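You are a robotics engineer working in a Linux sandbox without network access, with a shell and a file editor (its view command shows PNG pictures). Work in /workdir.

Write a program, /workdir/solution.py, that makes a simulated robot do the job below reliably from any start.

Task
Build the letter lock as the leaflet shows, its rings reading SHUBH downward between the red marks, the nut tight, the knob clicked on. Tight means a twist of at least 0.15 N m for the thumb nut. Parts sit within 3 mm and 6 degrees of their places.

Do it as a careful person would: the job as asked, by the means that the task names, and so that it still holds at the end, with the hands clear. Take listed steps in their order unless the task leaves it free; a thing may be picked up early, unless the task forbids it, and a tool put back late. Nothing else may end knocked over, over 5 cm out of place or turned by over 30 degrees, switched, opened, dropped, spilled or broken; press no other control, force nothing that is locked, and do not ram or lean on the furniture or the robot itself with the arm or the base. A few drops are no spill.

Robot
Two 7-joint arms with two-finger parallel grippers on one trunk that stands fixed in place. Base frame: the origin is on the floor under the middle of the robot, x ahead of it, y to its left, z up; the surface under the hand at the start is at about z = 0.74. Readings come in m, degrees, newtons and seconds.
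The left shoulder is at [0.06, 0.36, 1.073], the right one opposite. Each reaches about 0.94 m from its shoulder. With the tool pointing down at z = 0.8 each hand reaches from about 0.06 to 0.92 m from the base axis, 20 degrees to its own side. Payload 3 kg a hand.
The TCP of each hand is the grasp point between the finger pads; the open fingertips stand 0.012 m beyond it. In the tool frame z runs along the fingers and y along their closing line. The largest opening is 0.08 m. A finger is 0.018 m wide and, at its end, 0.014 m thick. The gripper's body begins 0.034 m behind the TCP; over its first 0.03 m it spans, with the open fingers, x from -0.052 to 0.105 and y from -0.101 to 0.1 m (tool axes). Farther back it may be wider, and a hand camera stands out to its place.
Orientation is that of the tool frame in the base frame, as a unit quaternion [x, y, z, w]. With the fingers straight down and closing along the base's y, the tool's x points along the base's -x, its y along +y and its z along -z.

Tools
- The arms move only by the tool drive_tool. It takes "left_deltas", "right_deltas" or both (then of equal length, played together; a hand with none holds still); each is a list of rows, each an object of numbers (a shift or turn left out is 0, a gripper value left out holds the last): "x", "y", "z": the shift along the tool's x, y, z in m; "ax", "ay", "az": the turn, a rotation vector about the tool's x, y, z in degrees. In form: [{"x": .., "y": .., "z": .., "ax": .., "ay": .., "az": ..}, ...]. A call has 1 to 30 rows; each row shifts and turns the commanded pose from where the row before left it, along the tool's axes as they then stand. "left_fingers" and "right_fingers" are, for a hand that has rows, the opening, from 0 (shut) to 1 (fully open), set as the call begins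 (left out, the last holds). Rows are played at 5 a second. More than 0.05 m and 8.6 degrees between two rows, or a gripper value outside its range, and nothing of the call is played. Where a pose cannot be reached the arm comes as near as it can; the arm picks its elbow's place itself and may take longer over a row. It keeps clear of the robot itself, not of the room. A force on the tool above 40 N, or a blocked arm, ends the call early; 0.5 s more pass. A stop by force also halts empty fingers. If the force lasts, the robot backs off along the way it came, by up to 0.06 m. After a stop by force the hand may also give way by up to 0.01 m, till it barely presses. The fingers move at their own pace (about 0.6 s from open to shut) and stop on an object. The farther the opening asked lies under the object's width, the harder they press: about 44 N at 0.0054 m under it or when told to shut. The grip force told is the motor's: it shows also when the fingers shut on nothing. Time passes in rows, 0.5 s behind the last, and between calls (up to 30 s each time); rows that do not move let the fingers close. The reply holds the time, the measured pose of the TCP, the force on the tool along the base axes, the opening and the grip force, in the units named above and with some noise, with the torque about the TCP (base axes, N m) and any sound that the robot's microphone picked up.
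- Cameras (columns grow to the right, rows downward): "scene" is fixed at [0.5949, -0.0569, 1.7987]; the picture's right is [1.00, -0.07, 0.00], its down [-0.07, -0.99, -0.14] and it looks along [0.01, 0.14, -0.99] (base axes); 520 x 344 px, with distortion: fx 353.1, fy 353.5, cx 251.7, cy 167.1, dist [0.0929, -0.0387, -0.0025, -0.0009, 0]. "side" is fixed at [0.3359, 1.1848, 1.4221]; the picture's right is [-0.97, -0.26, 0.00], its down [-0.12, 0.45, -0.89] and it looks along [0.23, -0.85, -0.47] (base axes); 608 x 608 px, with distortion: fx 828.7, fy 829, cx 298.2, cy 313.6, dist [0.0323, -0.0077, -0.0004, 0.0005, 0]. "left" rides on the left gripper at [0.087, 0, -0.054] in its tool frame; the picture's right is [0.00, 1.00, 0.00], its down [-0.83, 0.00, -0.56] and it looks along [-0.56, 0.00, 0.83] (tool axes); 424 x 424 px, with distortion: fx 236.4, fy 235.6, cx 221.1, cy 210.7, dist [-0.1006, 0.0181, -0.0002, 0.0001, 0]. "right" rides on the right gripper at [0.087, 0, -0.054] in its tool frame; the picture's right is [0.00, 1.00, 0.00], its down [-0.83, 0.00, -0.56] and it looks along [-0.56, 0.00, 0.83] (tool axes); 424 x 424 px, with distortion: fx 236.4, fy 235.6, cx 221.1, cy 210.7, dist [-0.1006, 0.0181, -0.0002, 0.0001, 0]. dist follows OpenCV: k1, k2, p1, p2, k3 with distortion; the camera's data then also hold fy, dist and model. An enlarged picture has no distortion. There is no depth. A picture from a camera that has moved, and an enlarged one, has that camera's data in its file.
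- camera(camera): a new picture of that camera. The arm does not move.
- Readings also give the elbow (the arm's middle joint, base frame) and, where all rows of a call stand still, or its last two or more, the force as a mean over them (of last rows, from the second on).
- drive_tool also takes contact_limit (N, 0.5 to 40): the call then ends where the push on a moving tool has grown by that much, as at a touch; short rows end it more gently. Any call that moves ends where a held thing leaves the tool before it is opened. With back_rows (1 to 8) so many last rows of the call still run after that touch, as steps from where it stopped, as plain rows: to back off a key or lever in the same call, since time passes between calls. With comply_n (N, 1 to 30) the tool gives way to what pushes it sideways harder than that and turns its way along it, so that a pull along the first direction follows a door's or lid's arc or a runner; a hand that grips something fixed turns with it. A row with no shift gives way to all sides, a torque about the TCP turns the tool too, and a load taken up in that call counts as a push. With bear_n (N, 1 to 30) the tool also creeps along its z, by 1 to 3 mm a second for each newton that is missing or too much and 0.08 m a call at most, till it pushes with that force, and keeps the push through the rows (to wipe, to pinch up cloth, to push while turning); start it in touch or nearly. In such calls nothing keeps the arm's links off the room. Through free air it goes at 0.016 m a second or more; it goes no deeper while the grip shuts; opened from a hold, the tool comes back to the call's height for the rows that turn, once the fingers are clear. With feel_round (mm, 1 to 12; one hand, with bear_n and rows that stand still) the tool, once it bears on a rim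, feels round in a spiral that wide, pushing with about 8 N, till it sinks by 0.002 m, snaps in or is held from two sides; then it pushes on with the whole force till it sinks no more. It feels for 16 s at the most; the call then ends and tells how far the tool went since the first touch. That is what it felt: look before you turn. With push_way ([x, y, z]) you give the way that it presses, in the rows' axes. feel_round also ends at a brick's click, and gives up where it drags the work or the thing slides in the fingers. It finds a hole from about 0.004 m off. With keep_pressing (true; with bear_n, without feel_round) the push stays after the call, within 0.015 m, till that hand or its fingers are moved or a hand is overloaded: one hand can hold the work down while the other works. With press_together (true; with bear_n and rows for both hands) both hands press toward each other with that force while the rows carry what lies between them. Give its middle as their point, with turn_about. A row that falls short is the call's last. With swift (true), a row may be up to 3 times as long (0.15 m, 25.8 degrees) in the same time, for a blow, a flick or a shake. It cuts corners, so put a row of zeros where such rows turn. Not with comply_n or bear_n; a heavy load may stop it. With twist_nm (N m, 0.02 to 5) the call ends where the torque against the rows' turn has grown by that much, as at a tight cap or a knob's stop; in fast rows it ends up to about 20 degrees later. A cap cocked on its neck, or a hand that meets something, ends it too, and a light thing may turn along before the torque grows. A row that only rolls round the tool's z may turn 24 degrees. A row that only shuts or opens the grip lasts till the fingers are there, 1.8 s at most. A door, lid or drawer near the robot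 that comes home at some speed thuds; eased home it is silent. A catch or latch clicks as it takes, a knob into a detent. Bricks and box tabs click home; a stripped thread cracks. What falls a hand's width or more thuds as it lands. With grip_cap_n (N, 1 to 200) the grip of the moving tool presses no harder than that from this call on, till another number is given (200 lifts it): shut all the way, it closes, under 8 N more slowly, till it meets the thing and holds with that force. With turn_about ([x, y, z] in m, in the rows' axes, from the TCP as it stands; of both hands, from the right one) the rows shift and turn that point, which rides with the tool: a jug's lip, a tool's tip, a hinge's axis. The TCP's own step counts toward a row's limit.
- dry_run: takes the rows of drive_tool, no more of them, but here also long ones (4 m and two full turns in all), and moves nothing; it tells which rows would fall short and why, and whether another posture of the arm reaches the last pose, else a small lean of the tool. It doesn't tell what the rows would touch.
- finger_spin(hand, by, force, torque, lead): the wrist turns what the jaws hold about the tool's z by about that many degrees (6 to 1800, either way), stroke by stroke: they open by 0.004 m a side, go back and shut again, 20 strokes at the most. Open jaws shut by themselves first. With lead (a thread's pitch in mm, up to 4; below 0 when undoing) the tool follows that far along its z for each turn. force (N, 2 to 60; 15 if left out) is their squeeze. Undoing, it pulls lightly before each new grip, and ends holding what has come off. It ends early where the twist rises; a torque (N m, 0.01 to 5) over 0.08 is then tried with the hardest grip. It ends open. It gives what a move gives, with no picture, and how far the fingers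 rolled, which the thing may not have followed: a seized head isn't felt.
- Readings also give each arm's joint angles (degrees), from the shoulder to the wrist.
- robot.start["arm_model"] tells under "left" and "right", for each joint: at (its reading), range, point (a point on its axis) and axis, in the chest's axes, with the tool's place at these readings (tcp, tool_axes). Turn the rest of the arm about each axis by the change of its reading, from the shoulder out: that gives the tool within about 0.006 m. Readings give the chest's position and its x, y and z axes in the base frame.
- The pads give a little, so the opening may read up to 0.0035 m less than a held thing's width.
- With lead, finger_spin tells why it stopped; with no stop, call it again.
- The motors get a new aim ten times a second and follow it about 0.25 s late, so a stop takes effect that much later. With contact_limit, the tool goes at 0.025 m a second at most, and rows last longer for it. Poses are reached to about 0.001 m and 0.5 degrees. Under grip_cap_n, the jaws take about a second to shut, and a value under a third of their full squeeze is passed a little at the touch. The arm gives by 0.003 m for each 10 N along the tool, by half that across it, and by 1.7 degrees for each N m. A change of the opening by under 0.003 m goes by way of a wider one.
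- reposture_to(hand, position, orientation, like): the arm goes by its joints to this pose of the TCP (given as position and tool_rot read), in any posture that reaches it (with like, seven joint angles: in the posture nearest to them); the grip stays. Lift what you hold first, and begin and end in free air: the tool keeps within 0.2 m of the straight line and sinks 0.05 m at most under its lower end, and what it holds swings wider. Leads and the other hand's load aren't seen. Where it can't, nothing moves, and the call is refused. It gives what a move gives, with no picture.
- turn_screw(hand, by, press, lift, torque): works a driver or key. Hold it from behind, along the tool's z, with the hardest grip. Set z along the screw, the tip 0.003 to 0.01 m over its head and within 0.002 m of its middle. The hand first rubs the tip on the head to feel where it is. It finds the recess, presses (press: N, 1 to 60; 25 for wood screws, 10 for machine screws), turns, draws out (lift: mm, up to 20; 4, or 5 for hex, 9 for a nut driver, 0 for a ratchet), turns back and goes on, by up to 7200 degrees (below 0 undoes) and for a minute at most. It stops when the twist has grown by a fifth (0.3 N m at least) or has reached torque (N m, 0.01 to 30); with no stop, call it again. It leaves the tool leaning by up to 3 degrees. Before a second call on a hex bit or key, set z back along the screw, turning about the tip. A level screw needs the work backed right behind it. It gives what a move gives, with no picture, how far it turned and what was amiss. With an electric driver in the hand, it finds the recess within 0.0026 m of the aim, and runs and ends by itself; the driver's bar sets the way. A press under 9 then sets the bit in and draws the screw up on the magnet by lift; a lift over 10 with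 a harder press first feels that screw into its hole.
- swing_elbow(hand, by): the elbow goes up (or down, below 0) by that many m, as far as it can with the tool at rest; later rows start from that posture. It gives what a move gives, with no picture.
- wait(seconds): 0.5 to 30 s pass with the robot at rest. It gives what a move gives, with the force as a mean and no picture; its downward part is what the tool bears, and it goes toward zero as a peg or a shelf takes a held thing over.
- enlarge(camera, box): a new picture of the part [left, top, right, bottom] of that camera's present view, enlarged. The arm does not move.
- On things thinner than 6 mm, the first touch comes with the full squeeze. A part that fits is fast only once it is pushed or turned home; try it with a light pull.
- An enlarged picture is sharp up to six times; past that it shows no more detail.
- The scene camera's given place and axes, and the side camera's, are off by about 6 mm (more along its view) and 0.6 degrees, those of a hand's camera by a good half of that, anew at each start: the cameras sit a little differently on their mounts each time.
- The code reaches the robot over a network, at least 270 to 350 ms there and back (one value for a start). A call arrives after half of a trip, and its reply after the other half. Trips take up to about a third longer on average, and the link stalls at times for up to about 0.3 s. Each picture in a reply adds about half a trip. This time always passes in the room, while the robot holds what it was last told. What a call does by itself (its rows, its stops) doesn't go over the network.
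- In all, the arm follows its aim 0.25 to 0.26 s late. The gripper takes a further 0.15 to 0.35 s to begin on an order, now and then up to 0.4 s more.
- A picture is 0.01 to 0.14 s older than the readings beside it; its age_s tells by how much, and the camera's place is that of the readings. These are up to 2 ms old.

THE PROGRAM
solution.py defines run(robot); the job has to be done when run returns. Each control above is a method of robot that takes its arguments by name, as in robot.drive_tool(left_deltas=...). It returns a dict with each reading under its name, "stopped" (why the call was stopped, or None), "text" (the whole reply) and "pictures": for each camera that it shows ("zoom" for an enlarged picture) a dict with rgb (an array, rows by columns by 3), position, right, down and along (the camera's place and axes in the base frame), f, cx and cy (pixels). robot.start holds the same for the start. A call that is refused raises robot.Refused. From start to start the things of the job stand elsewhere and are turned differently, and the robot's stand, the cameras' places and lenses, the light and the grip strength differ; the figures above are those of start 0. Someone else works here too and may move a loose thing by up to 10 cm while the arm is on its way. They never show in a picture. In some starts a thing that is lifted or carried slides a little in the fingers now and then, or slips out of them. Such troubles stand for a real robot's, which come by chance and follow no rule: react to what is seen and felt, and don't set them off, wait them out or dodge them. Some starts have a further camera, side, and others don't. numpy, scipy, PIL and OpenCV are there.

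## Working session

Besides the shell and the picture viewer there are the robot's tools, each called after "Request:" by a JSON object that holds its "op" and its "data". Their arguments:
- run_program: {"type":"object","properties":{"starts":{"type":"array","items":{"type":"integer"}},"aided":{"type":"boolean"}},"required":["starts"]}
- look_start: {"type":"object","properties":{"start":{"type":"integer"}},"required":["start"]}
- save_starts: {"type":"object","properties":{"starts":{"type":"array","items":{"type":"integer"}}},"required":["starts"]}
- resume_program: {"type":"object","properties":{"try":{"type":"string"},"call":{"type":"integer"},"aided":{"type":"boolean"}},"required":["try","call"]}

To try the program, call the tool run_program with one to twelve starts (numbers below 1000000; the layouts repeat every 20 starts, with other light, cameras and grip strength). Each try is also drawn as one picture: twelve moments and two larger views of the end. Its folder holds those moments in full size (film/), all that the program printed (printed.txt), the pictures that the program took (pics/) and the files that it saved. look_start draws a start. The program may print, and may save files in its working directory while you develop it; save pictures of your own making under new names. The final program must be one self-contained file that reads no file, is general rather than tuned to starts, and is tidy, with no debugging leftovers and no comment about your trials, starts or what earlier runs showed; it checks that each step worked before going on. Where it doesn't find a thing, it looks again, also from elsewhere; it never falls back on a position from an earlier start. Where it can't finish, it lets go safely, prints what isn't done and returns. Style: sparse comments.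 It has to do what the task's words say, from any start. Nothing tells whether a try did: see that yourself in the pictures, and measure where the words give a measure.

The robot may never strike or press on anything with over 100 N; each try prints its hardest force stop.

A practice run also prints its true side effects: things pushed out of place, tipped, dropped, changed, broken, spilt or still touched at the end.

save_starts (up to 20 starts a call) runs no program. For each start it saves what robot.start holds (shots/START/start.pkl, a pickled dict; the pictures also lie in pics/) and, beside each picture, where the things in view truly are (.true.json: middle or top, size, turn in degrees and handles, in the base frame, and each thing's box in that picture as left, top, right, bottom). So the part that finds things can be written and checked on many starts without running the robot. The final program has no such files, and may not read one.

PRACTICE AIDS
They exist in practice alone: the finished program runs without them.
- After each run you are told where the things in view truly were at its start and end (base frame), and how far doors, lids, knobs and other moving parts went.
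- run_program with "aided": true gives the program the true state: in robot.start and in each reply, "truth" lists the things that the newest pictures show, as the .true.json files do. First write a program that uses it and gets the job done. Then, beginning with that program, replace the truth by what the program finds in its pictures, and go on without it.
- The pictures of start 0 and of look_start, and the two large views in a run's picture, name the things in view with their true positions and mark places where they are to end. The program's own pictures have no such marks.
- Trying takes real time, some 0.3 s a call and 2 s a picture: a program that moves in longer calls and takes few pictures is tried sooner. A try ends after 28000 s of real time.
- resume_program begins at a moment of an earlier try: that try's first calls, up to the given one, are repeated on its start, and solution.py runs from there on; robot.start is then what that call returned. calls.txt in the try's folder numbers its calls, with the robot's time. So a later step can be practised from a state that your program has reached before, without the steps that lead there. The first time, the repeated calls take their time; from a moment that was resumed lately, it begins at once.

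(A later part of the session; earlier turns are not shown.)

```bash
cd /workdir && cat src/a_geometry.py src/b_vision.py
```

```text
"""Builds the five-ring letter lock with both arms, guided by the hand cameras and by touch."""
import itertools

import cv2
import numpy as np
from scipy.optimize import least_squares
from scipy.spatial.transform import Rotation

MM = 0.001
UP = np.array([0.0, 0.0, 1.0])
TABLE_Z = 0.74
MAT_THICKNESS = 0.0185
MAT_RIM = 0.006
CLEARANCE = 0.125  # above the mat, the hands pass over everything
MAX_OPENING = 0.08
SPARE = 0.012  # how much wider than a part the fingers open


class Trouble(Exception):
    """A step did not work out."""


class Refusal(Trouble):
    """The robot did not accept a call."""


def turn(axis, degrees):
    return Rotation.from_euler(axis, degrees, degrees=True).as_matrix()


def pose(place=(0, 0, 0), axes=np.eye(3)):
    frame = np.eye(4)
    frame[:3, :3], frame[:3, 3] = axes, place
    return frame


def shifted(frame, by):
    return pose(frame[:3, 3] + by, frame[:3, :3])


def apply(frame, points):
    return np.asarray(points) @ frame[:3, :3].T + frame[:3, 3]


def unit(v):
    return v / np.linalg.norm(v, axis=-1, keepdims=True)


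def wrap(degrees):
    return (degrees + 180) % 360 - 180


def bearing(v):
    return np.degrees(np.arctan2(v[1], v[0]))


def angle_between(a, b):
    return np.degrees(np.arccos(np.clip(np.sum(unit(a) * unit(b), axis=-1), -1, 1)))


def gap(a, b):
    return float(np.hypot(a[0] - b[0], a[1] - b[1]))


def rotation_vector(axes):
    return Rotation.from_matrix(axes).as_rotvec(degrees=True)


def rotation(vector):
    return Rotation.from_rotvec(vector, degrees=True).as_matrix()


def tool_axes(yaw, lean):
    """Fingers down, then leaned toward the camera's side and turned about the vertical."""
    return turn("z", yaw) @ turn("y", 180 + lean)


def circle(radius, height, count, start=0.0, end=360.0):
    a = np.radians(start + (end - start) * (np.arange(count) + 0.5) / count)
    return np.c_[radius * np.cos(a), radius * np.sin(a), np.full(count, height)]


def hand_boxes(opening):
    """Lower and upper corners of the boxes that cover a hand, in the tool frame."""
    w = opening / 2 / MM
    boxes = [[(-9, w, -6), (9, w + 14, 12)], [(-9, -w - 14, -6), (9, -w, 12)],
             [(-10, w + 8, -34), (10, w + 25, -6)], [(-10, -w - 25, -34), (10, -w - 8, -6)],
             [(-18, -102, -55), (18, 102, -34)], [(-27, -102, -117), (27, 102, -55)],
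             [(-52, -17, -84), (-29, 17, -47)], [(77, -14, -83), (109, 14, -49)],
             [(27, -6, -98), (80, 6, -72)], [(-45, -90, -215), (45, 90, -110)]]
    return np.array(boxes) * MM


def fingertips(opening):
    return box_corners(hand_boxes(opening)[:2])


def box_points(boxes, step=0.006):
    return np.vstack([np.array(np.meshgrid(*(np.linspace(a, b, int((b - a) / step) + 2) for a, b in zip(*box))))
                      .reshape(3, -1).T for box in boxes])


def box_corners(boxes):
    pick = np.array([(i, j, k) for i in (0, 1) for j in (0, 1) for k in (0, 1)])
    return boxes[:, pick, [0, 1, 2]].reshape(-1, 3)


def box_distance(boxes, points):
    """Distance of each point from each box, as an array of boxes by points."""
    outside = np.maximum(boxes[:, None, 0] - points, points - boxes[:, None, 1])
    return np.linalg.norm(np.maximum(outside, 0), axis=2) + np.minimum(outside.max(axis=2), 0)


class Picture:
    """An enlarged hand-camera picture, with the camera's pose corrected for its mounting."""

    def __init__(self, data, mounting):
        self.rgb = data["rgb"]
        self.focal, self.centre = data["f"], np.array([data["cx"], data["cy"]])
        axes = Rotation.from_matrix(np.c_[data["right"], data["down"], data["along"]]).as_matrix()
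        self.nominal = pose(data["position"], axes)
        self.mount(mounting)
        smooth = cv2.GaussianBlur(np.sqrt(self.rgb.astype(np.float32)) * 16, (0, 0), 1.0)
        self.gx, self.gy = cv2.Sobel(smooth, -1, 1, 0) / 8, cv2.Sobel(smooth, -1, 0, 1) / 8
        xx, xy, yy = (self.gx ** 2).sum(2), (self.gx * self.gy).sum(2), (self.gy ** 2).sum(2)
        self.floor = max(1.5, 2.5 * float(np.sqrt(np.median(xx + yy))))
        self.grain = np.dstack([xx - yy, 2 * xy]) / (xx + yy + self.floor ** 2)[..., None]

    def mount(self, mounting):
        self.frame = self.nominal @ mounting
        self.eye = self.frame[:3, 3]

    def project(self, points):
        local = (points - self.eye) @ self.frame[:3, :3]
        return self.focal * local[..., :2] / local[..., 2:] + self.centre

    def ground(self, pixels, z):
        flat = (np.asarray(pixels) - self.centre) / self.focal
        rays = np.concatenate([flat, np.ones_like(flat[..., :1])], axis=-1) @ self.frame[:3, :3].T
        return self.eye + rays * (z - self.eye[2]) / rays[..., 2:]

    def shows(self, pixels, margin=2):
        return np.all((pixels > margin) & (pixels < np.array(self.rgb.shape[1::-1]) - 1 - margin), axis=-1)

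    @staticmethod
    def sample(image, pixels):
        return cv2.remap(image, pixels.astype(np.float32), None, cv2.INTER_LINEAR)

    def colour(self, points):
        return np.median(self.sample(self.rgb, self.project(points)[None])[0], axis=0)

    def trace(self, frame, edges):
        """Pixels and image normals of a shape's edge points."""
        points, tangents = edges[:, :3], edges[:, 3:6]
        pixels = self.project(apply(frame, points))
        along = unit(self.project(apply(frame, points + 1e-4 * tangents)) - pixels)
        return pixels, np.c_[-along[:, 1], along[:, 0]]

    def support(self, pixels, normals, slack):
        """For each point, how clearly an edge of the right direction runs within slack pixels of it (0 to 1)."""
        found, strength = self.nearest_edges(pixels, normals, 2 * slack)
        aligned = np.sum(self.sample(self.grain, found[None])[0] * doubled(normals), axis=1)
        near = np.exp(-np.sum((found - pixels) ** 2, axis=1) / (2 * slack ** 2))
        return np.maximum(aligned, 0) * np.sqrt(strength) * near

    def match(self, pixels, normals, reach):
        """Edge support of a traced shape for each shift of up to reach pixels."""
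        low = np.floor(pixels.min(axis=0)).astype(int)
        spots = np.round(pixels - low).astype(int)
        size = spots.max(axis=0) + 1
        template = np.zeros((size[1], size[0], 2), np.float32)
        np.add.at(template, (spots[:, 1], spots[:, 0]), doubled(normals))
        offset = np.float32([[1, 0, reach - low[0]], [0, 1, reach - low[1]]])
        window = cv2.warpAffine(self.grain, offset, tuple(int(v) for v in size + 2 * reach))
        return cv2.matchTemplate(cv2.GaussianBlur(window, (0, 0), 0.8), template, cv2.TM_CCORR) / len(pixels)

    def nearest_edges(self, pixels, normals, reach):
        steps = np.arange(-reach - 1, reach + 1.01, 0.25)
        line = pixels[:, None] + steps[:, None] * normals[:, None]
        slope = np.linalg.norm(self.sample(self.gx, line) * normals[:, 0, None, None]
                               + self.sample(self.gy, line) * normals[:, 1, None, None], axis=2)
        slope = cv2.GaussianBlur(slope, (9, 1), 2.0)
        peaks = np.zeros_like(slope)
        peaks[:, 1:-1] = slope[:, 1:-1] * ((slope[:, 1:-1] >= slope[:, 2:]) & (slope[:, 1:-1] > slope[:, :-2]))
        best = (peaks * np.exp(-(steps / reach) ** 2)).argmax(axis=1)
        strength = peaks[np.arange(len(best)), best] ** 2
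        return pixels + steps[best, None] * normals, strength / (strength + 4 * self.floor ** 2)


def doubled(normals):
    return np.c_[normals[:, 0] ** 2 - normals[:, 1] ** 2, 2 * normals[:, 0] * normals[:, 1]]


def arc(radius, height, sharpness, x=0.0, start=0.0, end=360.0):
    points = circle(radius, height, int((16 + 3 * radius) * (end - start) / 360), start, end)
    return np.c_[(points + [x, 0, 0]) * MM, unit(np.cross(UP, points)), np.full(len(points), sharpness)]


def line(start, end, count, sharpness=0.6):
    points = start + np.outer((np.arange(count) + 0.5) / max(count, 1), end - start)
    return np.c_[points * MM, np.tile(np.r_[unit(end - start), sharpness], (count, 1))]


class Turned:
    """A solid of revolution, from its half section in mm; corners that show as edges come with their sharpness."""

    def __init__(self, *section):
        self.section = np.array([corner[:2] for corner in section], float)
        self.rims = [corner for corner in section if corner[2:]]
        self.radius, self.height = self.section.max(axis=0) * MM
        self.solid = np.zeros((1100, 300), np.uint8)
        cv2.fillPoly(self.solid, [np.round(self.section * 10).astype(np.int32) + [0, 20]], 1)
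        self.solid = cv2.erode(self.solid, np.ones((3, 3), np.uint8))
        outline = [a + (b - a) * share for a, b in zip(self.section, self.section[1:])
                   for share in np.linspace(0, 1, int(np.linalg.norm(b - a) / 6) + 2)[1:]]
        self.cloud = np.vstack([circle(r, z, int(1 + 1.2 * r)) for r, z in outline]) * MM

    def hides(self, points, eye):
        steps = np.geomspace(0.3, 60, 50)[:, None]
        way = points[:, None] / MM + unit(eye - points)[:, None] * steps
        r = np.clip(np.hypot(way[..., 0], way[..., 1]) * 10 + 0.5, 0, 299).astype(int)
        z = np.clip(way[..., 2] * 10 + 20.5, 0, 1099).astype(int)
        return self.solid[z, r].any(axis=1)

    def edges(self, eye):
        """Rows of point, tangent and sharpness for the rims and outlines that the eye sees."""
        edges = [arc(r, z, sharpness) for r, z, sharpness in self.rims]
        distance, height = np.hypot(eye[0], eye[1]) / MM + 1e-6, eye[2] / MM
        for start, end in zip(self.section, self.section[1:]):
            dr, dz = end - start
            if dz <= 0 or abs(dz * start[0] + dr * (height - start[1])) >= dz * distance:
                continue
            half = np.degrees(np.arccos((dz * start[0] + dr * (height - start[1])) / (dz * distance)))
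            count = int(np.hypot(dr, dz) * min(1, distance / abs(height - start[1] + 1e-6)) / 1.5)
            for side in (-half, half):
                axes = turn("z", bearing(eye) + side)
                edges.append(line(axes @ [start[0], 0, start[1]], axes @ [end[0], 0, end[1]], count))
        edges = np.vstack(edges)
        return edges[~self.hides(edges[:, :3], eye)]


class Plate:
    """The keyhole-shaped plate: origin under its disc, x toward the bar's hole, optionally with the spindle."""
    radius, height, span = 0.024, 0.008, 0.046

    def __init__(self, post=None):
        self.post = post
        self.top = np.vstack([arc(23.7, 8, 1, 0, 37, 323), arc(13.7, 8, 1, 46, -90, 90), arc(4.9, 8, 1, 46)]
                             + [line(np.array([20, y, 8]), np.array([46, y, 8]), 14, 1) for y in (-13.7, 13.7)]
                             + ([] if post else [arc(4.9, 8, 1)]))
        self.cloud = np.vstack([self.top[::2, :3], self.top[::2, :3] * [1, 1, 0]]
                               + ([post.cloud + self.height * UP] if post else []))

    def edges(self, eye):
        if not self.post:
            return self.top if eye[2] > 0 else self.top * [1, 1, 0, 1, 1, 1, 1]
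        foot = self.height * UP
        return np.vstack([self.top[~self.post.hides(self.top[:, :3] - foot, eye - foot)],
                          self.post.edges(eye - foot) + np.r_[foot, 0, 0, 0, 0]])


SPINDLE = Turned((0, 0), (4, 0), (4, 87.3), (3, 89, 1), (0, 89))
TIP = Turned((0, 0), (4, 0), (4, 6.3, 1), (2.9, 8, 1), (0, 8))
SHAPES = {
    "base": Plate(SPINDLE),
    "plate": Plate(),
    "ring": Turned((11.3, 0, 1), (21.4, 0, 0.3), (22, 0.7), (22, 9.7), (21.4, 10.4, 0.3), (11.3, 10.4, 1)),
    "hub": Turned((5.1, 0, 1), (16, 0, 1), (16, 1.4, 1), (11, 1.4), (11, 9.4), (9.8, 12.4, 1), (4.3, 12.4, 1),
                  (4.3, 0.8)),
    "spacer": Turned((5.1, 0, 1), (12.6, 0, 0.4), (13, 0.4), (12.9, 7.5, 0.4), (12.4, 8), (4.35, 8, 1), (4.35, 0.75)),
    "nut": Turned((4.5, 0, 1), (15, 0, 1), (15, 11.5, 1), (8, 16.3), (0, 18), (0, 12), (4.5, 12)),
    "knob": Turned((4.5, 0, 1), (8.5, 0, 1), (8.5, 12, 1), (5.5, 15), (8.5, 19.5, 1), (5.5, 24.7), (0, 26.4), (0, 11),
                   (4.5, 11)),
    "bar": Turned((0, 0), (2.5, 0, 1), (4, 1.8), (4, 7), (6.5, 7.3, 1), (6.5, 76.7, 1), (4, 77), (4, 94.2),
                  (2.45, 96, 1), (0, 96)),
}


def lit_edges(shape, frame, eye):
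    """The edges that show from the eye, without those seen end-on or in the shadow at the very bottom."""
    eye, up = apply(np.linalg.inv(frame), eye), frame[2, :3]
    edges = shape.edges(eye)
    end_on = np.abs(np.sum(unit(edges[:, :3] - eye) * edges[:, 3:6], axis=1)) > 0.96
    return edges[(edges[:, :3] @ up > (shape.cloud @ up).min() + 0.001) & ~end_on]


def visible_edges(picture, shape, frame, hidden=None):
    edges = lit_edges(shape, frame, picture.eye)
    points = apply(frame, edges[:, :3])
    return edges[picture.shows(picture.project(points)) & ~(hidden(points) if hidden else np.False_)]


def nudged(frame, change):
    """The frame shifted (mm) and turned about its origin (degrees), along the base axes."""
    return pose(frame[:3, 3] + change[:3] * MM, rotation(change[3:]) @ frame[:3, :3])


class EdgeMatch:
    """A shape's edge points, each paired with the nearest edge in a picture."""

    def __init__(self, picture, edges, pixels, normals, window):
        self.picture, self.points, self.normals = picture, edges[:, :3], normals
        self.found, strength = picture.nearest_edges(pixels, normals, window)
        self.weights = strength * edges[:, 6]

    def misfit(self, frame):
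        return ((self.picture.project(apply(frame, self.points)) - self.found) * self.normals).sum(1) * self.weights


def fit_shape(pictures, shape, guess, freedom, reach=0.0, hidden=None):
    """Fits a shape to the edges in the pictures and returns its frame and edge support.

    Each row of freedom is one way in which the frame may change, as large as is plausible;
    reach is how far off sideways the guess may be.
    """
    freedom = np.array(freedom, float)
    change = np.zeros(len(freedom))
    for step, window in enumerate((5, 4, 3, 2, 2)):
        frame, seen = nudged(guess, change @ freedom), []
        for picture in pictures:
            edges = visible_edges(picture, shape, frame, hidden)
            if len(edges) < 12:
                return guess, 0.0
            pixels, normals = picture.trace(frame, edges)
            if reach and step == 0:
                pixels = pixels + best_shift(picture, pixels, normals, frame, reach)
            seen.append(EdgeMatch(picture, edges, pixels, normals, window))

        def misfit(trial):
            moved = nudged(guess, trial @ freedom)
            return np.concatenate([match.misfit(moved) for match in seen] + [trial])

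        change = least_squares(misfit, change, loss="soft_l1", f_scale=0.7, max_nfev=12).x
    frame = nudged(guess, change @ freedom)
    return frame, np.mean([edge_support(picture, shape, frame, hidden) for picture in pictures])


def best_shift(picture, pixels, normals, frame, reach):
    reach = int(reach * picture.focal / np.linalg.norm(frame[:3, 3] - picture.eye)) + 1
    scores = picture.match(pixels, normals, reach)
    return np.array(np.unravel_index(scores.argmax(), scores.shape))[::-1] - reach


def edge_scores(picture, shape, frame, hidden=None):
    edges = visible_edges(picture, shape, frame, hidden)
    if len(edges) < 12:
        return np.zeros(12)
    slack = max(0.6, 0.25 * MM * picture.focal / np.linalg.norm(frame[:3, 3] - picture.eye))
    return picture.support(*picture.trace(frame, edges), slack)


def edge_support(picture, shape, frame, hidden=None):
    return float(edge_scores(picture, shape, frame, hidden).mean())


def fit_mounting(pictures, shape, guess, mounting):
    """Finds how a camera sits on its hand from several views of one part lying still."""
    known = np.r_[mounting[:3, 3] / MM, rotation_vector(mounting[:3, :3]), 0, 0, 0]
    spread = np.array([4, 4, 8, 0.4, 0.4, 0.4, 30, 30, 10])

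    def arrange(trial):
        for picture in pictures:
            picture.mount(nudged(np.eye(4), trial[:6]))
        return shifted(guess, trial[6:] * MM)

    for step, window in enumerate((5, 4, 3, 2, 2)):
        frame, seen = arrange(known), []
        for picture in pictures:
            edges = visible_edges(picture, shape, frame)
            if len(edges) < 12:
                return mounting, guess, 0.0
            pixels, normals = picture.trace(frame, edges)
            if step < 3:
                pixels = pixels + best_shift(picture, pixels, normals, frame, (0.018, 0.004, 0.002)[step])
            seen.append(EdgeMatch(picture, edges, pixels, normals, window))

        def misfit(trial):
            moved = arrange(trial)
            return np.concatenate([match.misfit(moved) for match in seen] + [3 * trial / spread])

        known = least_squares(misfit, known, loss="soft_l1", f_scale=2.0, x_scale=spread, max_nfev=25).x
    frame = arrange(known)
    return nudged(np.eye(4), known[:6]), frame, min(edge_support(picture, shape, frame) for picture in pictures)
```

```bash
cd /workdir && cat src/bb_parts.py src/c_arm.py
```

```text
SLIDE = [(4, 0, 0, 0, 0, 0), (0, 4, 0, 0, 0, 0)]
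RISE = [(0, 0, 1, 0, 0, 0)]
SPIN = [(0, 0, 0, 0, 0, 3)]
LOOSE = SLIDE + [(0, 0, 4, 0, 0, 0), (0, 0, 0, 6, 0, 0), (0, 0, 0, 0, 6, 0)] + SPIN
DISC = Turned((0, 0), (23.7, 0), (23.7, 8, 1), (0, 8))
# Metal of each part, with the radius and height (mm) of a circle on which it shows.
FACES = {"plate": ("brass", 18, 8), "ring": ("brass", 16, 10), "hub": ("steel", 7, 12), "bar": ("steel", 1.5, 96),
         "spacer": ("copper", 9, 8), "nut": ("brass", 10, 15), "knob": ("brass", 4, 24)}
# The edge support that a part has in plain view.
PLAIN_SUPPORT = {"base": 0.5, "plate": 0.72, "ring": 0.72, "hub": 0.85, "bar": 0.55, "spacer": 0.82, "nut": 0.55,
                 "knob": 0.72}
STANDS = {"base": 0.006, "plate": 0.0085, "bar": 0.0048}
# The letters round a ring, anticlockwise from above, as strokes in mm.
LETTERS = {
    "U": [(-2.5, 8), (-2.5, 3.5), (-1.8, 2.1), (0, 1.7), (1.8, 2.1), (2.5, 3.5), (2.5, 8)],
    "D": [(-2.5, 1.7), (-2.5, 7.9), (0.3, 7.9), (2.2, 6.9), (2.9, 4.8), (2.2, 2.7), (0.3, 1.7), (-2.5, 1.7)],
    "B": [(-2.5, 4.9), (1.2, 4.9), (2.4, 5.7), (2.4, 7.1), (1.2, 7.9), (-2.5, 7.9), (-2.5, 1.7), (1.4, 1.7),
          (2.8, 2.5), (2.8, 4), (1.2, 4.9)],
    "L": [(-1.9, 8), (-1.9, 1.7), (2.5, 1.7)],
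    "S": [(2.3, 6.9), (1.5, 7.8), (0, 8), (-1.7, 7.7), (-2.3, 6.6), (-1.6, 5.4), (1.7, 4.3), (2.5, 3.1), (1.8, 1.9),
          (0, 1.6), (-1.8, 1.9), (-2.5, 3)],
    "A": [(-2.8, 1.5), (0, 8), (2.8, 1.5), (2, 3.5), (-2, 3.5)],
    "H": [(-2.5, 8), (-2.5, 1.6), (-2.5, 4.9), (2.5, 4.9), (2.5, 8), (2.5, 1.6)],
    "K": [(-2.6, 8), (-2.6, 1.6), (-2.6, 4), (2.4, 8), (-0.7, 5.3), (2.7, 1.6)],
}


class Part:
    def __init__(self, kind, frame, support=0.0):
        self.kind, self.frame, self.support, self.shape = kind, frame, support, SHAPES[kind]
        self.whole, self.doubted = 1.0, False
        self.spin = SPIN if isinstance(self.shape, Plate) else []
        self.size = 0.043 if self.spin else max(self.shape.radius, self.shape.height / 2)

    @property
    def middle(self):
        return apply(self.frame, [0.018 if self.spin else 0, 0, self.shape.height / 2])

    @property
    def cloud(self):
        return apply(self.frame, self.shape.cloud)

    @property
    def bottom(self):
        return self.cloud[:, 2].min()

    @property
    def tilt(self):
        return angle_between(self.frame[:3, 2], UP)

    @property
    def clarity(self):
        return self.support / PLAIN_SUPPORT[self.kind]

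    def overlaps(self, other):
        return (np.linalg.norm(self.cloud[:, :2] - other.middle[:2], axis=1).min() < 0.6 * other.shape.radius
                or gap(self.middle, other.middle) < 0.7 * (self.shape.radius + other.shape.radius))

    def turned_over(self):
        return Part(self.kind, self.frame @ pose(self.shape.height * UP, turn("x", 180)), self.support)

    def fitted(self, pictures, freedom, reach=0.0, hidden=None):
        return Part(self.kind, *fit_shape(pictures, self.shape, self.frame, freedom, reach, hidden))

    def spun_to_fit(self, picture):
        frames = [self.frame @ pose(axes=turn("z", angle)) for angle in range(0, 360, 4)] if self.spin else [self.frame]
        return Part(self.kind, max(frames, key=lambda frame: edge_support(picture, self.shape, frame)))

    def evidence(self, pictures, likelihood=1.0):
        """How much of the pictures this pose explains, less the edges that it predicts in vain."""
        scores = np.concatenate([edge_scores(picture, self.shape, self.frame) for picture in pictures])
        return np.sum(likelihood * scores - PLAIN_SUPPORT[self.kind] / 3)


def purpleness(rgb):
    """About 0.5 for brass, 1 for steel, copper and wood and 1.6 for the mat, in warm and in cold light."""
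    r, g, b = np.moveaxis(np.asarray(rgb, float) + 1, -1, 0)
    return r * b / g ** 2


def is_mat(rgb):
    return (purpleness(rgb) > 1.28) & (rgb[..., 2] > 0.72 * rgb[..., 1]) & (rgb[..., 0] > 1.25 * rgb[..., 1])


def is_metal(rgb, metal):
    purple, pale = purpleness(rgb), (rgb[..., 2] + 1.0) / (rgb[..., 0] + 1.0)
    glare = (rgb[..., 0] > 200) & (rgb[..., 1] > 175)
    return glare | {"brass": purple < 0.8, "steel": (0.8 < purple) & (purple < 1.25) & (pale > 0.6),
                    "copper": (0.75 < purple) & (purple < 1.5) & (pale < 0.55)}[metal]


def shows_face(picture, part):
    metal, radius, height = FACES[part.kind]
    return is_metal(picture.colour(apply(part.frame, circle(radius, height, 24) * MM)), metal)


def shows_body(picture, part):
    rgb = picture.sample(picture.rgb, picture.project(part.cloud)[None])[0]
    paper = is_metal(rgb, "steel") & (part.kind == "ring")
    return np.mean(is_metal(rgb, FACES[part.kind][0]) | paper) > 0.3


def likely_spots(picture, kind, z, axes=np.eye(3)):
    """Parts of this kind, resting at height z, where their edges stand out in the picture; best first."""
    shape, blocks = DISC if kind == "plate" else SHAPES[kind], 6 if kind == "bar" and axes[2, 2] > 0.9 else 4
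    size = picture.rgb.shape[0] / blocks
    reach, middle, found = int(size / 2) + 3, axes @ (shape.height / 2 * UP), []
    z = z + middle[2] - (shape.cloud @ axes[2]).min()
    for block in np.ndindex(blocks, blocks):
        pixel = (np.array(block) + 0.5) * size
        frame = pose(picture.ground(pixel, z) - middle, axes)
        scores = picture.match(*picture.trace(frame, lit_edges(shape, frame, picture.eye)), reach)
        peaks = (scores > 0.25) & (scores == cv2.dilate(scores, np.ones((15, 15), np.uint8)))
        found += [(scores[y, x], pixel + [x - reach, y - reach]) for y, x in np.argwhere(peaks)]
    return [Part(kind, pose(picture.ground(pixel, z) - middle, axes), score)
            for score, pixel in sorted(found, key=lambda spot: -spot[0])[:80]]


def find_upright(picture, kinds, levels, allowed):
    """The parts of these kinds that stand in the picture at one of the levels, in allowed places."""
    found = []
    for kind in kinds:
        height, fitted = FACES[kind][2] * MM, []
        for level in (levels[0] + STANDS.get(kind, 0), levels[1]):
            tried = []
            for part in likely_spots(picture, kind, level):
                if (len(tried) >= 12 or any(gap(part.middle, other.middle) < 0.008 for other in tried)
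                        or not allowed(part) or any(other.overlaps(part) for other in found)
                        or not (kind == "bar" or shows_face(picture, part))):
                    continue
                tried.append(part)
                part = part.spun_to_fit(picture).fitted([picture], SLIDE + RISE + part.spin, 0.003)
                face = picture.ground(picture.project(part.frame[:3, 3] + height * UP), level + height)
                if part.support > 0.42 and shows_face(picture, part):
                    fitted.append(Part(kind, pose([*face[:2], level], part.frame[:3, :3]), part.support))
        found += distinct(fitted)
    for part in found:
        part.whole = picture.shows(picture.project(part.cloud)).mean()
    return [part for part in found if part.whole > 0.6]


def distinct(parts):
    kept = []
    for part in sorted(parts, key=lambda part: -part.support * part.whole * part.size ** 0.25):
        if not any(other.overlaps(part) for other in kept):
            kept.append(part)
    return kept


def attitudes(kind):
    """The ways in which a part may come to rest, as far as they look different from above."""
    tilts = {"bar": (0, 65, 90, 115), "plate": (0, 20), "ring": (0, 22, 45, 68, 90), "spacer": (0, 25, 55, 90)}
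    size = max(SHAPES[kind].radius, SHAPES[kind].height / 2)
    return [turn("z", heading) @ turn("y", tilt) for tilt in tilts.get(kind, (0, 25, 55, 90, 120, 155, 180))
            for heading in np.linspace(0, 360, 1 + int(1000 * size * np.sin(np.radians(tilt))), endpoint=False)]


def find_fallen(picture, kind, levels, allowed):
    """For each place where a part of this kind may lie in any attitude, the poses that it may have, best first."""
    spots = [part for level in levels for axes in attitudes(kind)
             for part in likely_spots(picture, kind, level, axes)[:12]]
    places = []
    for part in sorted(spots, key=lambda part: -part.support):
        place = next((place for place in places if gap(place[0].middle, part.middle) < 0.011), [])
        alike = any(angle_between(part.frame[:3, 2], other.frame[:3, 2]) < 20 for other in place)
        if len(place) < 8 and not alike and (place or len(places) < 10) and allowed(part) and shows_body(picture, part):
            places += [] if place else [place]
            place.append(part)
    return [sorted((part.spun_to_fit(picture).fitted([picture], LOOSE, 0.002) for part in place),
                   key=lambda part: -part.support) for place in places]


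def settle(above, aslant, guesses, likelihood):
    """The likely pose that agrees best with a picture from above and some from aslant."""
    fitted = []
    for part in guesses + [guess.turned_over() for guess in guesses if guess.kind in ("bar", "nut", "knob")]:
        sight = (above.eye - part.middle) / (above.eye - part.middle)[2]
        part = max((Part(part.kind, shifted(part.frame, height * sight)) for height in np.arange(-0.03, 0.04, 0.002)),
                   key=lambda part: part.evidence(aslant, likelihood(part)))
        fitted.append(part.fitted([above, *aslant], LOOSE, 0.003).fitted([above, *aslant], LOOSE))
    part = max(fitted, key=lambda part: part.evidence([above, *aslant], likelihood(part)))
    if not part.spin:
        part.frame[:3, :3] = turn("z", bearing(part.frame[:3, 2])) @ turn("y", part.tilt)
    return part


def letter_band():
    """The letters as they lie round a ring: two columns a degree from the middle of the first, six rows a mm."""
    band = np.zeros((240, 2880), np.uint8)
    for slot, strokes in enumerate(LETTERS.values()):
        corners = np.array(strokes) * [8 * np.degrees(1 / 22), -24] + [180 + 360 * slot, 240]
        cv2.polylines(band, [np.round(corners).astype(np.int32)], False, 255, 31)
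    band = cv2.resize(band, (720, 60), interpolation=cv2.INTER_AREA).astype(np.float32)
    return np.roll(cv2.GaussianBlur(band, (0, 0), 1.2), -45, axis=1)


def read_ring(picture, frame):
    """The angle round the ring's z from its x to its first letter, or None if the letters do not read that way up."""
    facing = bearing(apply(np.linalg.inv(frame), picture.eye))
    angles = np.radians(facing + np.arange(-140, 141) / 2)
    band = np.tile(letter_band()[8:54], 2)[:, :720 + len(angles) - 1]
    scores = []
    for lift in (-0.35, -0.05, 0.25, 0.55, 0.85):
        points = np.stack([np.c_[22.25 * np.cos(angles), 22.25 * np.sin(angles), np.full(len(angles), height + lift)]
                           for height in (59.5 - np.arange(8, 54)) / 6])
        seen = picture.sample(picture.rgb, picture.project(apply(frame, points * MM))).mean(axis=2) + 1
        paper = cv2.blur(cv2.dilate(seen, np.ones((1, 41), np.uint8)), (41, 9))
        scores.append(cv2.matchTemplate(band, (1 - seen / paper).astype(np.float32), cv2.TM_CCOEFF_NORMED)[0])
    scores = np.max(scores, axis=0)
    best = scores.argmax()
    note("read", scores[best], scores[best] - np.roll(scores, -best)[30:-30].max())  #D
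    if scores[best] > 0.72 and scores[best] > np.roll(scores, -best)[30:-30].max() + 0.07:
        return facing - (best + 140) / 2
    return None


def orientation(picture, part, letter):
    """How a part that lies flat is turned within its outline: over or not, and a ring with its x to the letter."""
    over = pose(part.shape.height * UP, turn("x", 180))
    if part.kind == "ring":
        for change in (np.eye(4), over):
            first = read_ring(picture, part.frame @ change)
            if first is not None:
                return change @ pose(axes=turn("z", first + 45 * list(LETTERS).index(letter)))
        return None
    if part.kind == "plate":
        mark, blank = (picture.colour(apply(part.frame, (circle(0.6, 8, 8) + [0, y, 0]) * MM)) + 1 for y in (-19, 19))
        note("mark", mark[0] / mark[1], blank[0] / blank[1])  #D
        return np.eye(4) if mark[0] / mark[1] > 1.15 * blank[0] / blank[1] else over
    if part.kind == "spacer":
        upright, reverse = (way.fitted([picture], SLIDE + RISE).evidence([picture])
                            for way in (part, part.turned_over()))
        note("side", upright, reverse)  #D
        return np.eye(4) if upright > reverse else over
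    return np.eye(4)


class Chain:
    """One arm's kinematics, for many poses at once."""

    def __init__(self, start, side):
        model = start["arm_model"][side]
        chest = pose(start["chest position"], np.array(start["chest axes"]).T)
        self.zero = np.array(model["at"])
        self.low, self.high = np.array(model["range"]).T
        self.points = apply(chest, np.array(model["point"]))
        self.axes = unit(np.array(model["axis"]) @ chest[:3, :3].T)
        self.tool = chest @ pose(model["tcp"], Rotation.from_matrix(np.array(model["tool_axes"]).T).as_matrix())

    def forward(self, joints):
        frames, points, axes = np.tile(np.eye(4), (len(joints), 1, 1)), [], []
        for point, axis, angles in zip(self.points, self.axes, (joints - self.zero).T):
            points.append(frames[:, :3, :3] @ point + frames[:, :3, 3])
            axes.append(frames[:, :3, :3] @ axis)
            link = np.tile(np.eye(4), (len(joints), 1, 1))
            link[:, :3, :3] = rotation(np.outer(angles, axis))
            link[:, :3, 3] = point - link[:, :3, :3] @ point
            frames = frames @ link
        return frames @ self.tool, np.stack(points, axis=1), np.stack(axes, axis=1)

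    def inverse(self, goals):
        """Elbow-up joint angles for the goals, and their strain: under 1 is well within reach."""
        goals = np.array(goals)
        joints = np.tile([0.0, 30, 0, 100, 0, 50, 0], (len(goals), 1))
        frames, points, axes = self.forward(joints)
        swing = bearing((goals[:, :3, 3] - self.points[0]).T) - bearing((frames[:, :3, 3] - self.points[0]).T)
        roll = bearing(goals[:, :3, 1].T) - bearing(frames[:, :3, 1].T) - swing
        middle = (self.low[6] + self.high[6]) / 2
        joints[:, 0] = wrap(swing * np.sign(axes[:, 0, 2]))
        joints[:, 6] = wrap(roll * np.sign(axes[:, 6, 2]) - middle) + middle
        low = np.maximum(self.low, [-180, -180, 0, 30, -180, 0, -360])
        high = np.minimum(self.high, [180, 180, 0, 180, 180, 180, 360])
        for _ in range(25):
            frames, points, axes = self.forward(joints)
            twist = np.radians(rotation_vector(goals[:, :3, :3] @ frames[:, :3, :3].transpose(0, 2, 1)))
            error = np.c_[goals[:, :3, 3] - frames[:, :3, 3], 0.3 * twist]
            jacobian = np.concatenate([np.cross(axes, frames[:, None, :3, 3] - points), 0.3 * axes], axis=2)
            jacobian[:, 2] = 0
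            normal = jacobian @ jacobian.transpose(0, 2, 1) + 1e-4 * np.eye(7)
            step = np.degrees(np.linalg.solve(normal, jacobian @ error[..., None]))[..., 0]
            joints = np.clip(joints + step / np.maximum(1, np.abs(step).max(axis=1, keepdims=True) / 20), low, high)
        to_limit = np.minimum(joints - self.low, self.high - joints).min(axis=1)
        strain = np.max([(80 - joints[:, 3]) / 35, (40 - joints[:, 5]) / 22, (25 - to_limit) / 18,
                         3 * np.linalg.norm(error, axis=1) / MM], axis=0)
        return joints, np.maximum(strain, 0)


class Arm:
    CAMERA = pose([0.087, 0, -0.054], turn("y", -34.3) @ turn("z", 90))
    CORNERS = box_corners(hand_boxes(MAX_OPENING))

    def __init__(self, robot, side):
        self.robot, self.side = robot, side
        self.chain = Chain(robot.start, side)
        self.lens = robot.start["pictures"][side]
        self.mounting = np.eye(4)
        self.reply = robot.start
        self.aim = self.pose
        self.home = pose([0.42, 0.46 if side == "left" else -0.46, 1.05], tool_axes(0, 0))
        self.held, self.grip, self.trim = None, None, np.zeros(3)

    def call(self, tool, **arguments):
        try:
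            self.reply = getattr(self.robot, tool)(**arguments)
        except self.robot.Refused as refusal:
            self.reply = self.robot.wait(seconds=0.5)
            self.aim = self.pose
            raise Refusal(f"{tool} was refused: {refusal}") from refusal
        return self.reply["stopped"]

    def reading(self, name):
        return np.array(self.reply[f"{self.side}_{name}"])

    @property
    def pose(self):
        return pose(self.reading("position"), Rotation.from_quat(self.reading("tool_rot")).as_matrix())

    @property
    def opening(self):
        return float(self.reading("opening"))

    @property
    def lost(self):
        """Whether what the hand held is gone."""
        return bool(self.held) and (self.opening < 0.006 or "left the tool" in (self.reply.get("stopped") or ""))

    @property
    def camera(self):
        return self.CAMERA @ self.mounting

    def follow(self, frames, opening=None, rest=0, step=0.04, swing=7.5, **options):
        """Drives the tool through the frames and returns why it was stopped, if it was."""
        path = [self.aim]
        for frame in frames:
            start = path[-1]
            shift, twist = frame[:3, 3] - start[:3, 3], rotation_vector(frame[:3, :3] @ start[:3, :3].T)
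            count = int(max(np.linalg.norm(shift) / step, np.linalg.norm(twist) / swing)) + 1
            path += [pose(start[:3, 3] + shift * share, rotation(twist * share) @ start[:3, :3])
                     for share in np.arange(1, count + 1) / count]
        path += path[-1:] * rest
        rows = []
        for start, end in zip(path, path[1:]):
            change = np.linalg.inv(start) @ end
            values = np.r_[change[:3, 3], rotation_vector(change[:3, :3])]
            rows.append(dict(zip(("x", "y", "z", "ax", "ay", "az"), values.round(6).tolist())))
        if opening is not None:
            options[f"{self.side}_fingers"] = float(np.clip(opening / MAX_OPENING, 0, 1))
        for first in range(0, len(rows), 30):
            if self.call("drive_tool", **{f"{self.side}_deltas": rows[first:first + 30]}, **options):
                self.aim = self.nearest_on(path[first:first + 31])
                break
        else:
            self.aim = path[-1]
        if self.off(self.aim) > 0.004:
            self.aim = self.pose
        return self.reply["stopped"]

    def off(self, frame):
        """How far the tool is from a frame, a degree counting as 4 mm."""
        miss = np.linalg.inv(frame) @ self.pose
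        return max(np.linalg.norm(miss[:3, 3]), 4 * MM * np.linalg.norm(rotation_vector(miss[:3, :3])))

    def nearest_on(self, path):
        """Where a stop has left the commanded pose: on the path, as far along as the tool got."""
        if np.allclose(path[0][:3, :3], path[-1][:3, :3], atol=1e-4):
            places = np.vstack([np.linspace(a[:3, 3], b[:3, 3], 50) for a, b in zip(path, path[1:])])
            return pose(places[np.linalg.norm(places - self.pose[:3, 3], axis=1).argmin()], path[0][:3, :3])
        return self.pose

    def move(self, frames, **options):
        stopped = self.follow(frames, **options)
        if stopped:
            raise Trouble(f"the {self.side} arm was stopped: {stopped}")

    def steer(self, tool, heights, step, limit, way=UP):
        """Goes from height to height over the tool frame, making up each time for the joints' error."""
        for height in heights:
            stopped = self.follow([shifted(tool, height * way + self.trim)], step=step, contact_limit=limit)
            if stopped and self.lost:
                raise Trouble(f"the {self.held.kind} slipped out of the fingers")
            error = (tool - self.pose)[:3, 3] + height * way
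            self.trim = np.clip(self.trim + 0.7 * (error - bool(stopped) * (error @ way) * way), -0.003, 0.003)
            if stopped:
                return False
            note("  steer", height / MM, (self.pose - tool)[:3, 3] / MM, self.reading("ft_force"), self.trim / MM, self.reading("joint angles").round())  #D
        return True

    def set_fingers(self, opening):
        self.move([], opening=opening, rest=6)

    def let_go(self):
        self.held = None
        if self.reading("gripper_force") > 5:
            self.set_fingers(self.opening + SPARE + 0.001)

    def swing(self, goal):
        """Goes by the joints through free air."""
        joints = self.chain.inverse([goal])[0][0]
        stopped = self.call("reposture_to", hand=self.side, position=goal[:3, 3].tolist(), like=joints.tolist(),
                            orientation=Rotation.from_matrix(goal[:3, :3]).as_quat().tolist())
        note("swing", self.side, joints.round(), self.reading("joint angles").round(), self.off(goal) / MM)  #D
        self.aim, self.trim = goal if self.off(goal) < 0.004 else self.pose, np.zeros(3)
        if stopped or self.off(goal) > 0.01:
            raise Trouble(f"the {self.side} arm did not swing to its place")

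    def raised(self, frame, floor):
        """The frame lifted till the hand and its load are above the floor."""
        lowest = apply(frame, np.vstack([self.CORNERS] + ([self.held.cloud] if self.held else [])))[:, 2].min()
        return shifted(frame, max(0.0, floor - lowest) * UP)

    def travel(self, goal, floor, opening=None):
        """Goes up, and along an easy way for the joints to the goal or the point over it that clears the floor."""
        start, goal, self.trim = self.raised(self.aim, floor), self.raised(goal, floor), np.zeros(3)
        if start[2, 3] > self.aim[2, 3] + 0.003:
            self.move([start], step=0.025)
        joints = self.chain.inverse([start, goal])[0]
        shares = np.linspace(0, 1, int(np.abs(joints[1] - joints[0]).max() / 5) + 2)
        model = self.chain.forward(joints[0] + np.outer(shares, joints[1] - joints[0]))[0]
        ends = np.array([np.r_[(want[:3, 3] - got[:3, 3]) / MM, rotation_vector(want[:3, :3] @ got[:3, :3].T)]
                         for want, got in ((start, model[0]), (goal, model[-1]))])
        path = [self.raised(nudged(frame, [1 - share, share] @ ends), floor) for frame, share in zip(model, shares)]
        self.move(path[1:], opening=opening, rest=1)
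        if np.linalg.norm(self.aim - goal) > 1e-6:
            self.move([goal], rest=1)
        if np.linalg.norm(self.pose[:3, 3] - goal[:3, 3]) > 0.006:
            raise Trouble(f"the {self.side} arm did not get to its place")

    def look(self, place, half):
        """An enlarged picture of what lies within half of the place."""
        local = apply(np.linalg.inv(self.pose @ self.camera), place)
        flat = local[:2] / local[2] + max(half / local[2], 0.14) * np.array([[-1, -1], [1, 1], [-1, 1], [1, -1]])
        square = np.sum(flat ** 2, axis=1, keepdims=True)
        k1, k2 = self.lens["dist"][:2]
        pixels = self.lens["f"] * flat * (1 + k1 * square + k2 * square ** 2) + [self.lens["cx"], self.lens["cy"]]
        box = np.clip([pixels.min(axis=0), pixels.max(axis=0)], 0, np.array(self.lens["rgb"].shape[1::-1]) - 1)
        if np.min(box[1] - box[0]) < 20:
            raise Trouble("the place is out of the camera's view")
        reply = self.robot.enlarge(camera=self.side, box=[int(v) for v in box.ravel()])
        return Picture(reply["pictures"]["zoom"], self.mounting)

    def viewpoint(self, place, distance, yaw, lean, rise=0.0):
        """The tool frame that shows the place rise degrees above the middle of the camera's view."""
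        camera = pose(axes=tool_axes(yaw, lean)) @ self.camera
        sight = camera[:3, :3] @ turn("x", rise) @ UP
        return pose(place - distance * sight - camera[:3, 3], tool_axes(yaw, lean)), sight

    def best_viewpoint(self, place, distance, wanted=-UP, rise=0.0, yaws=range(-120, 121, 15)):
        views = [self.viewpoint(place, distance, yaw, lean, rise) for yaw in yaws for lean in range(-20, 41, 10)]
        frames, sights = (np.array(column) for column in zip(*views))
        strain = self.chain.inverse(frames)[1]
        cost = (angle_between(sights, wanted) + 0.05 * angle_between(frames[:, :3, 1], self.aim[:3, 1])
                + 10 * np.minimum(strain, 50) + 500 * (strain > 1))
        return frames[cost.argmin()]
```

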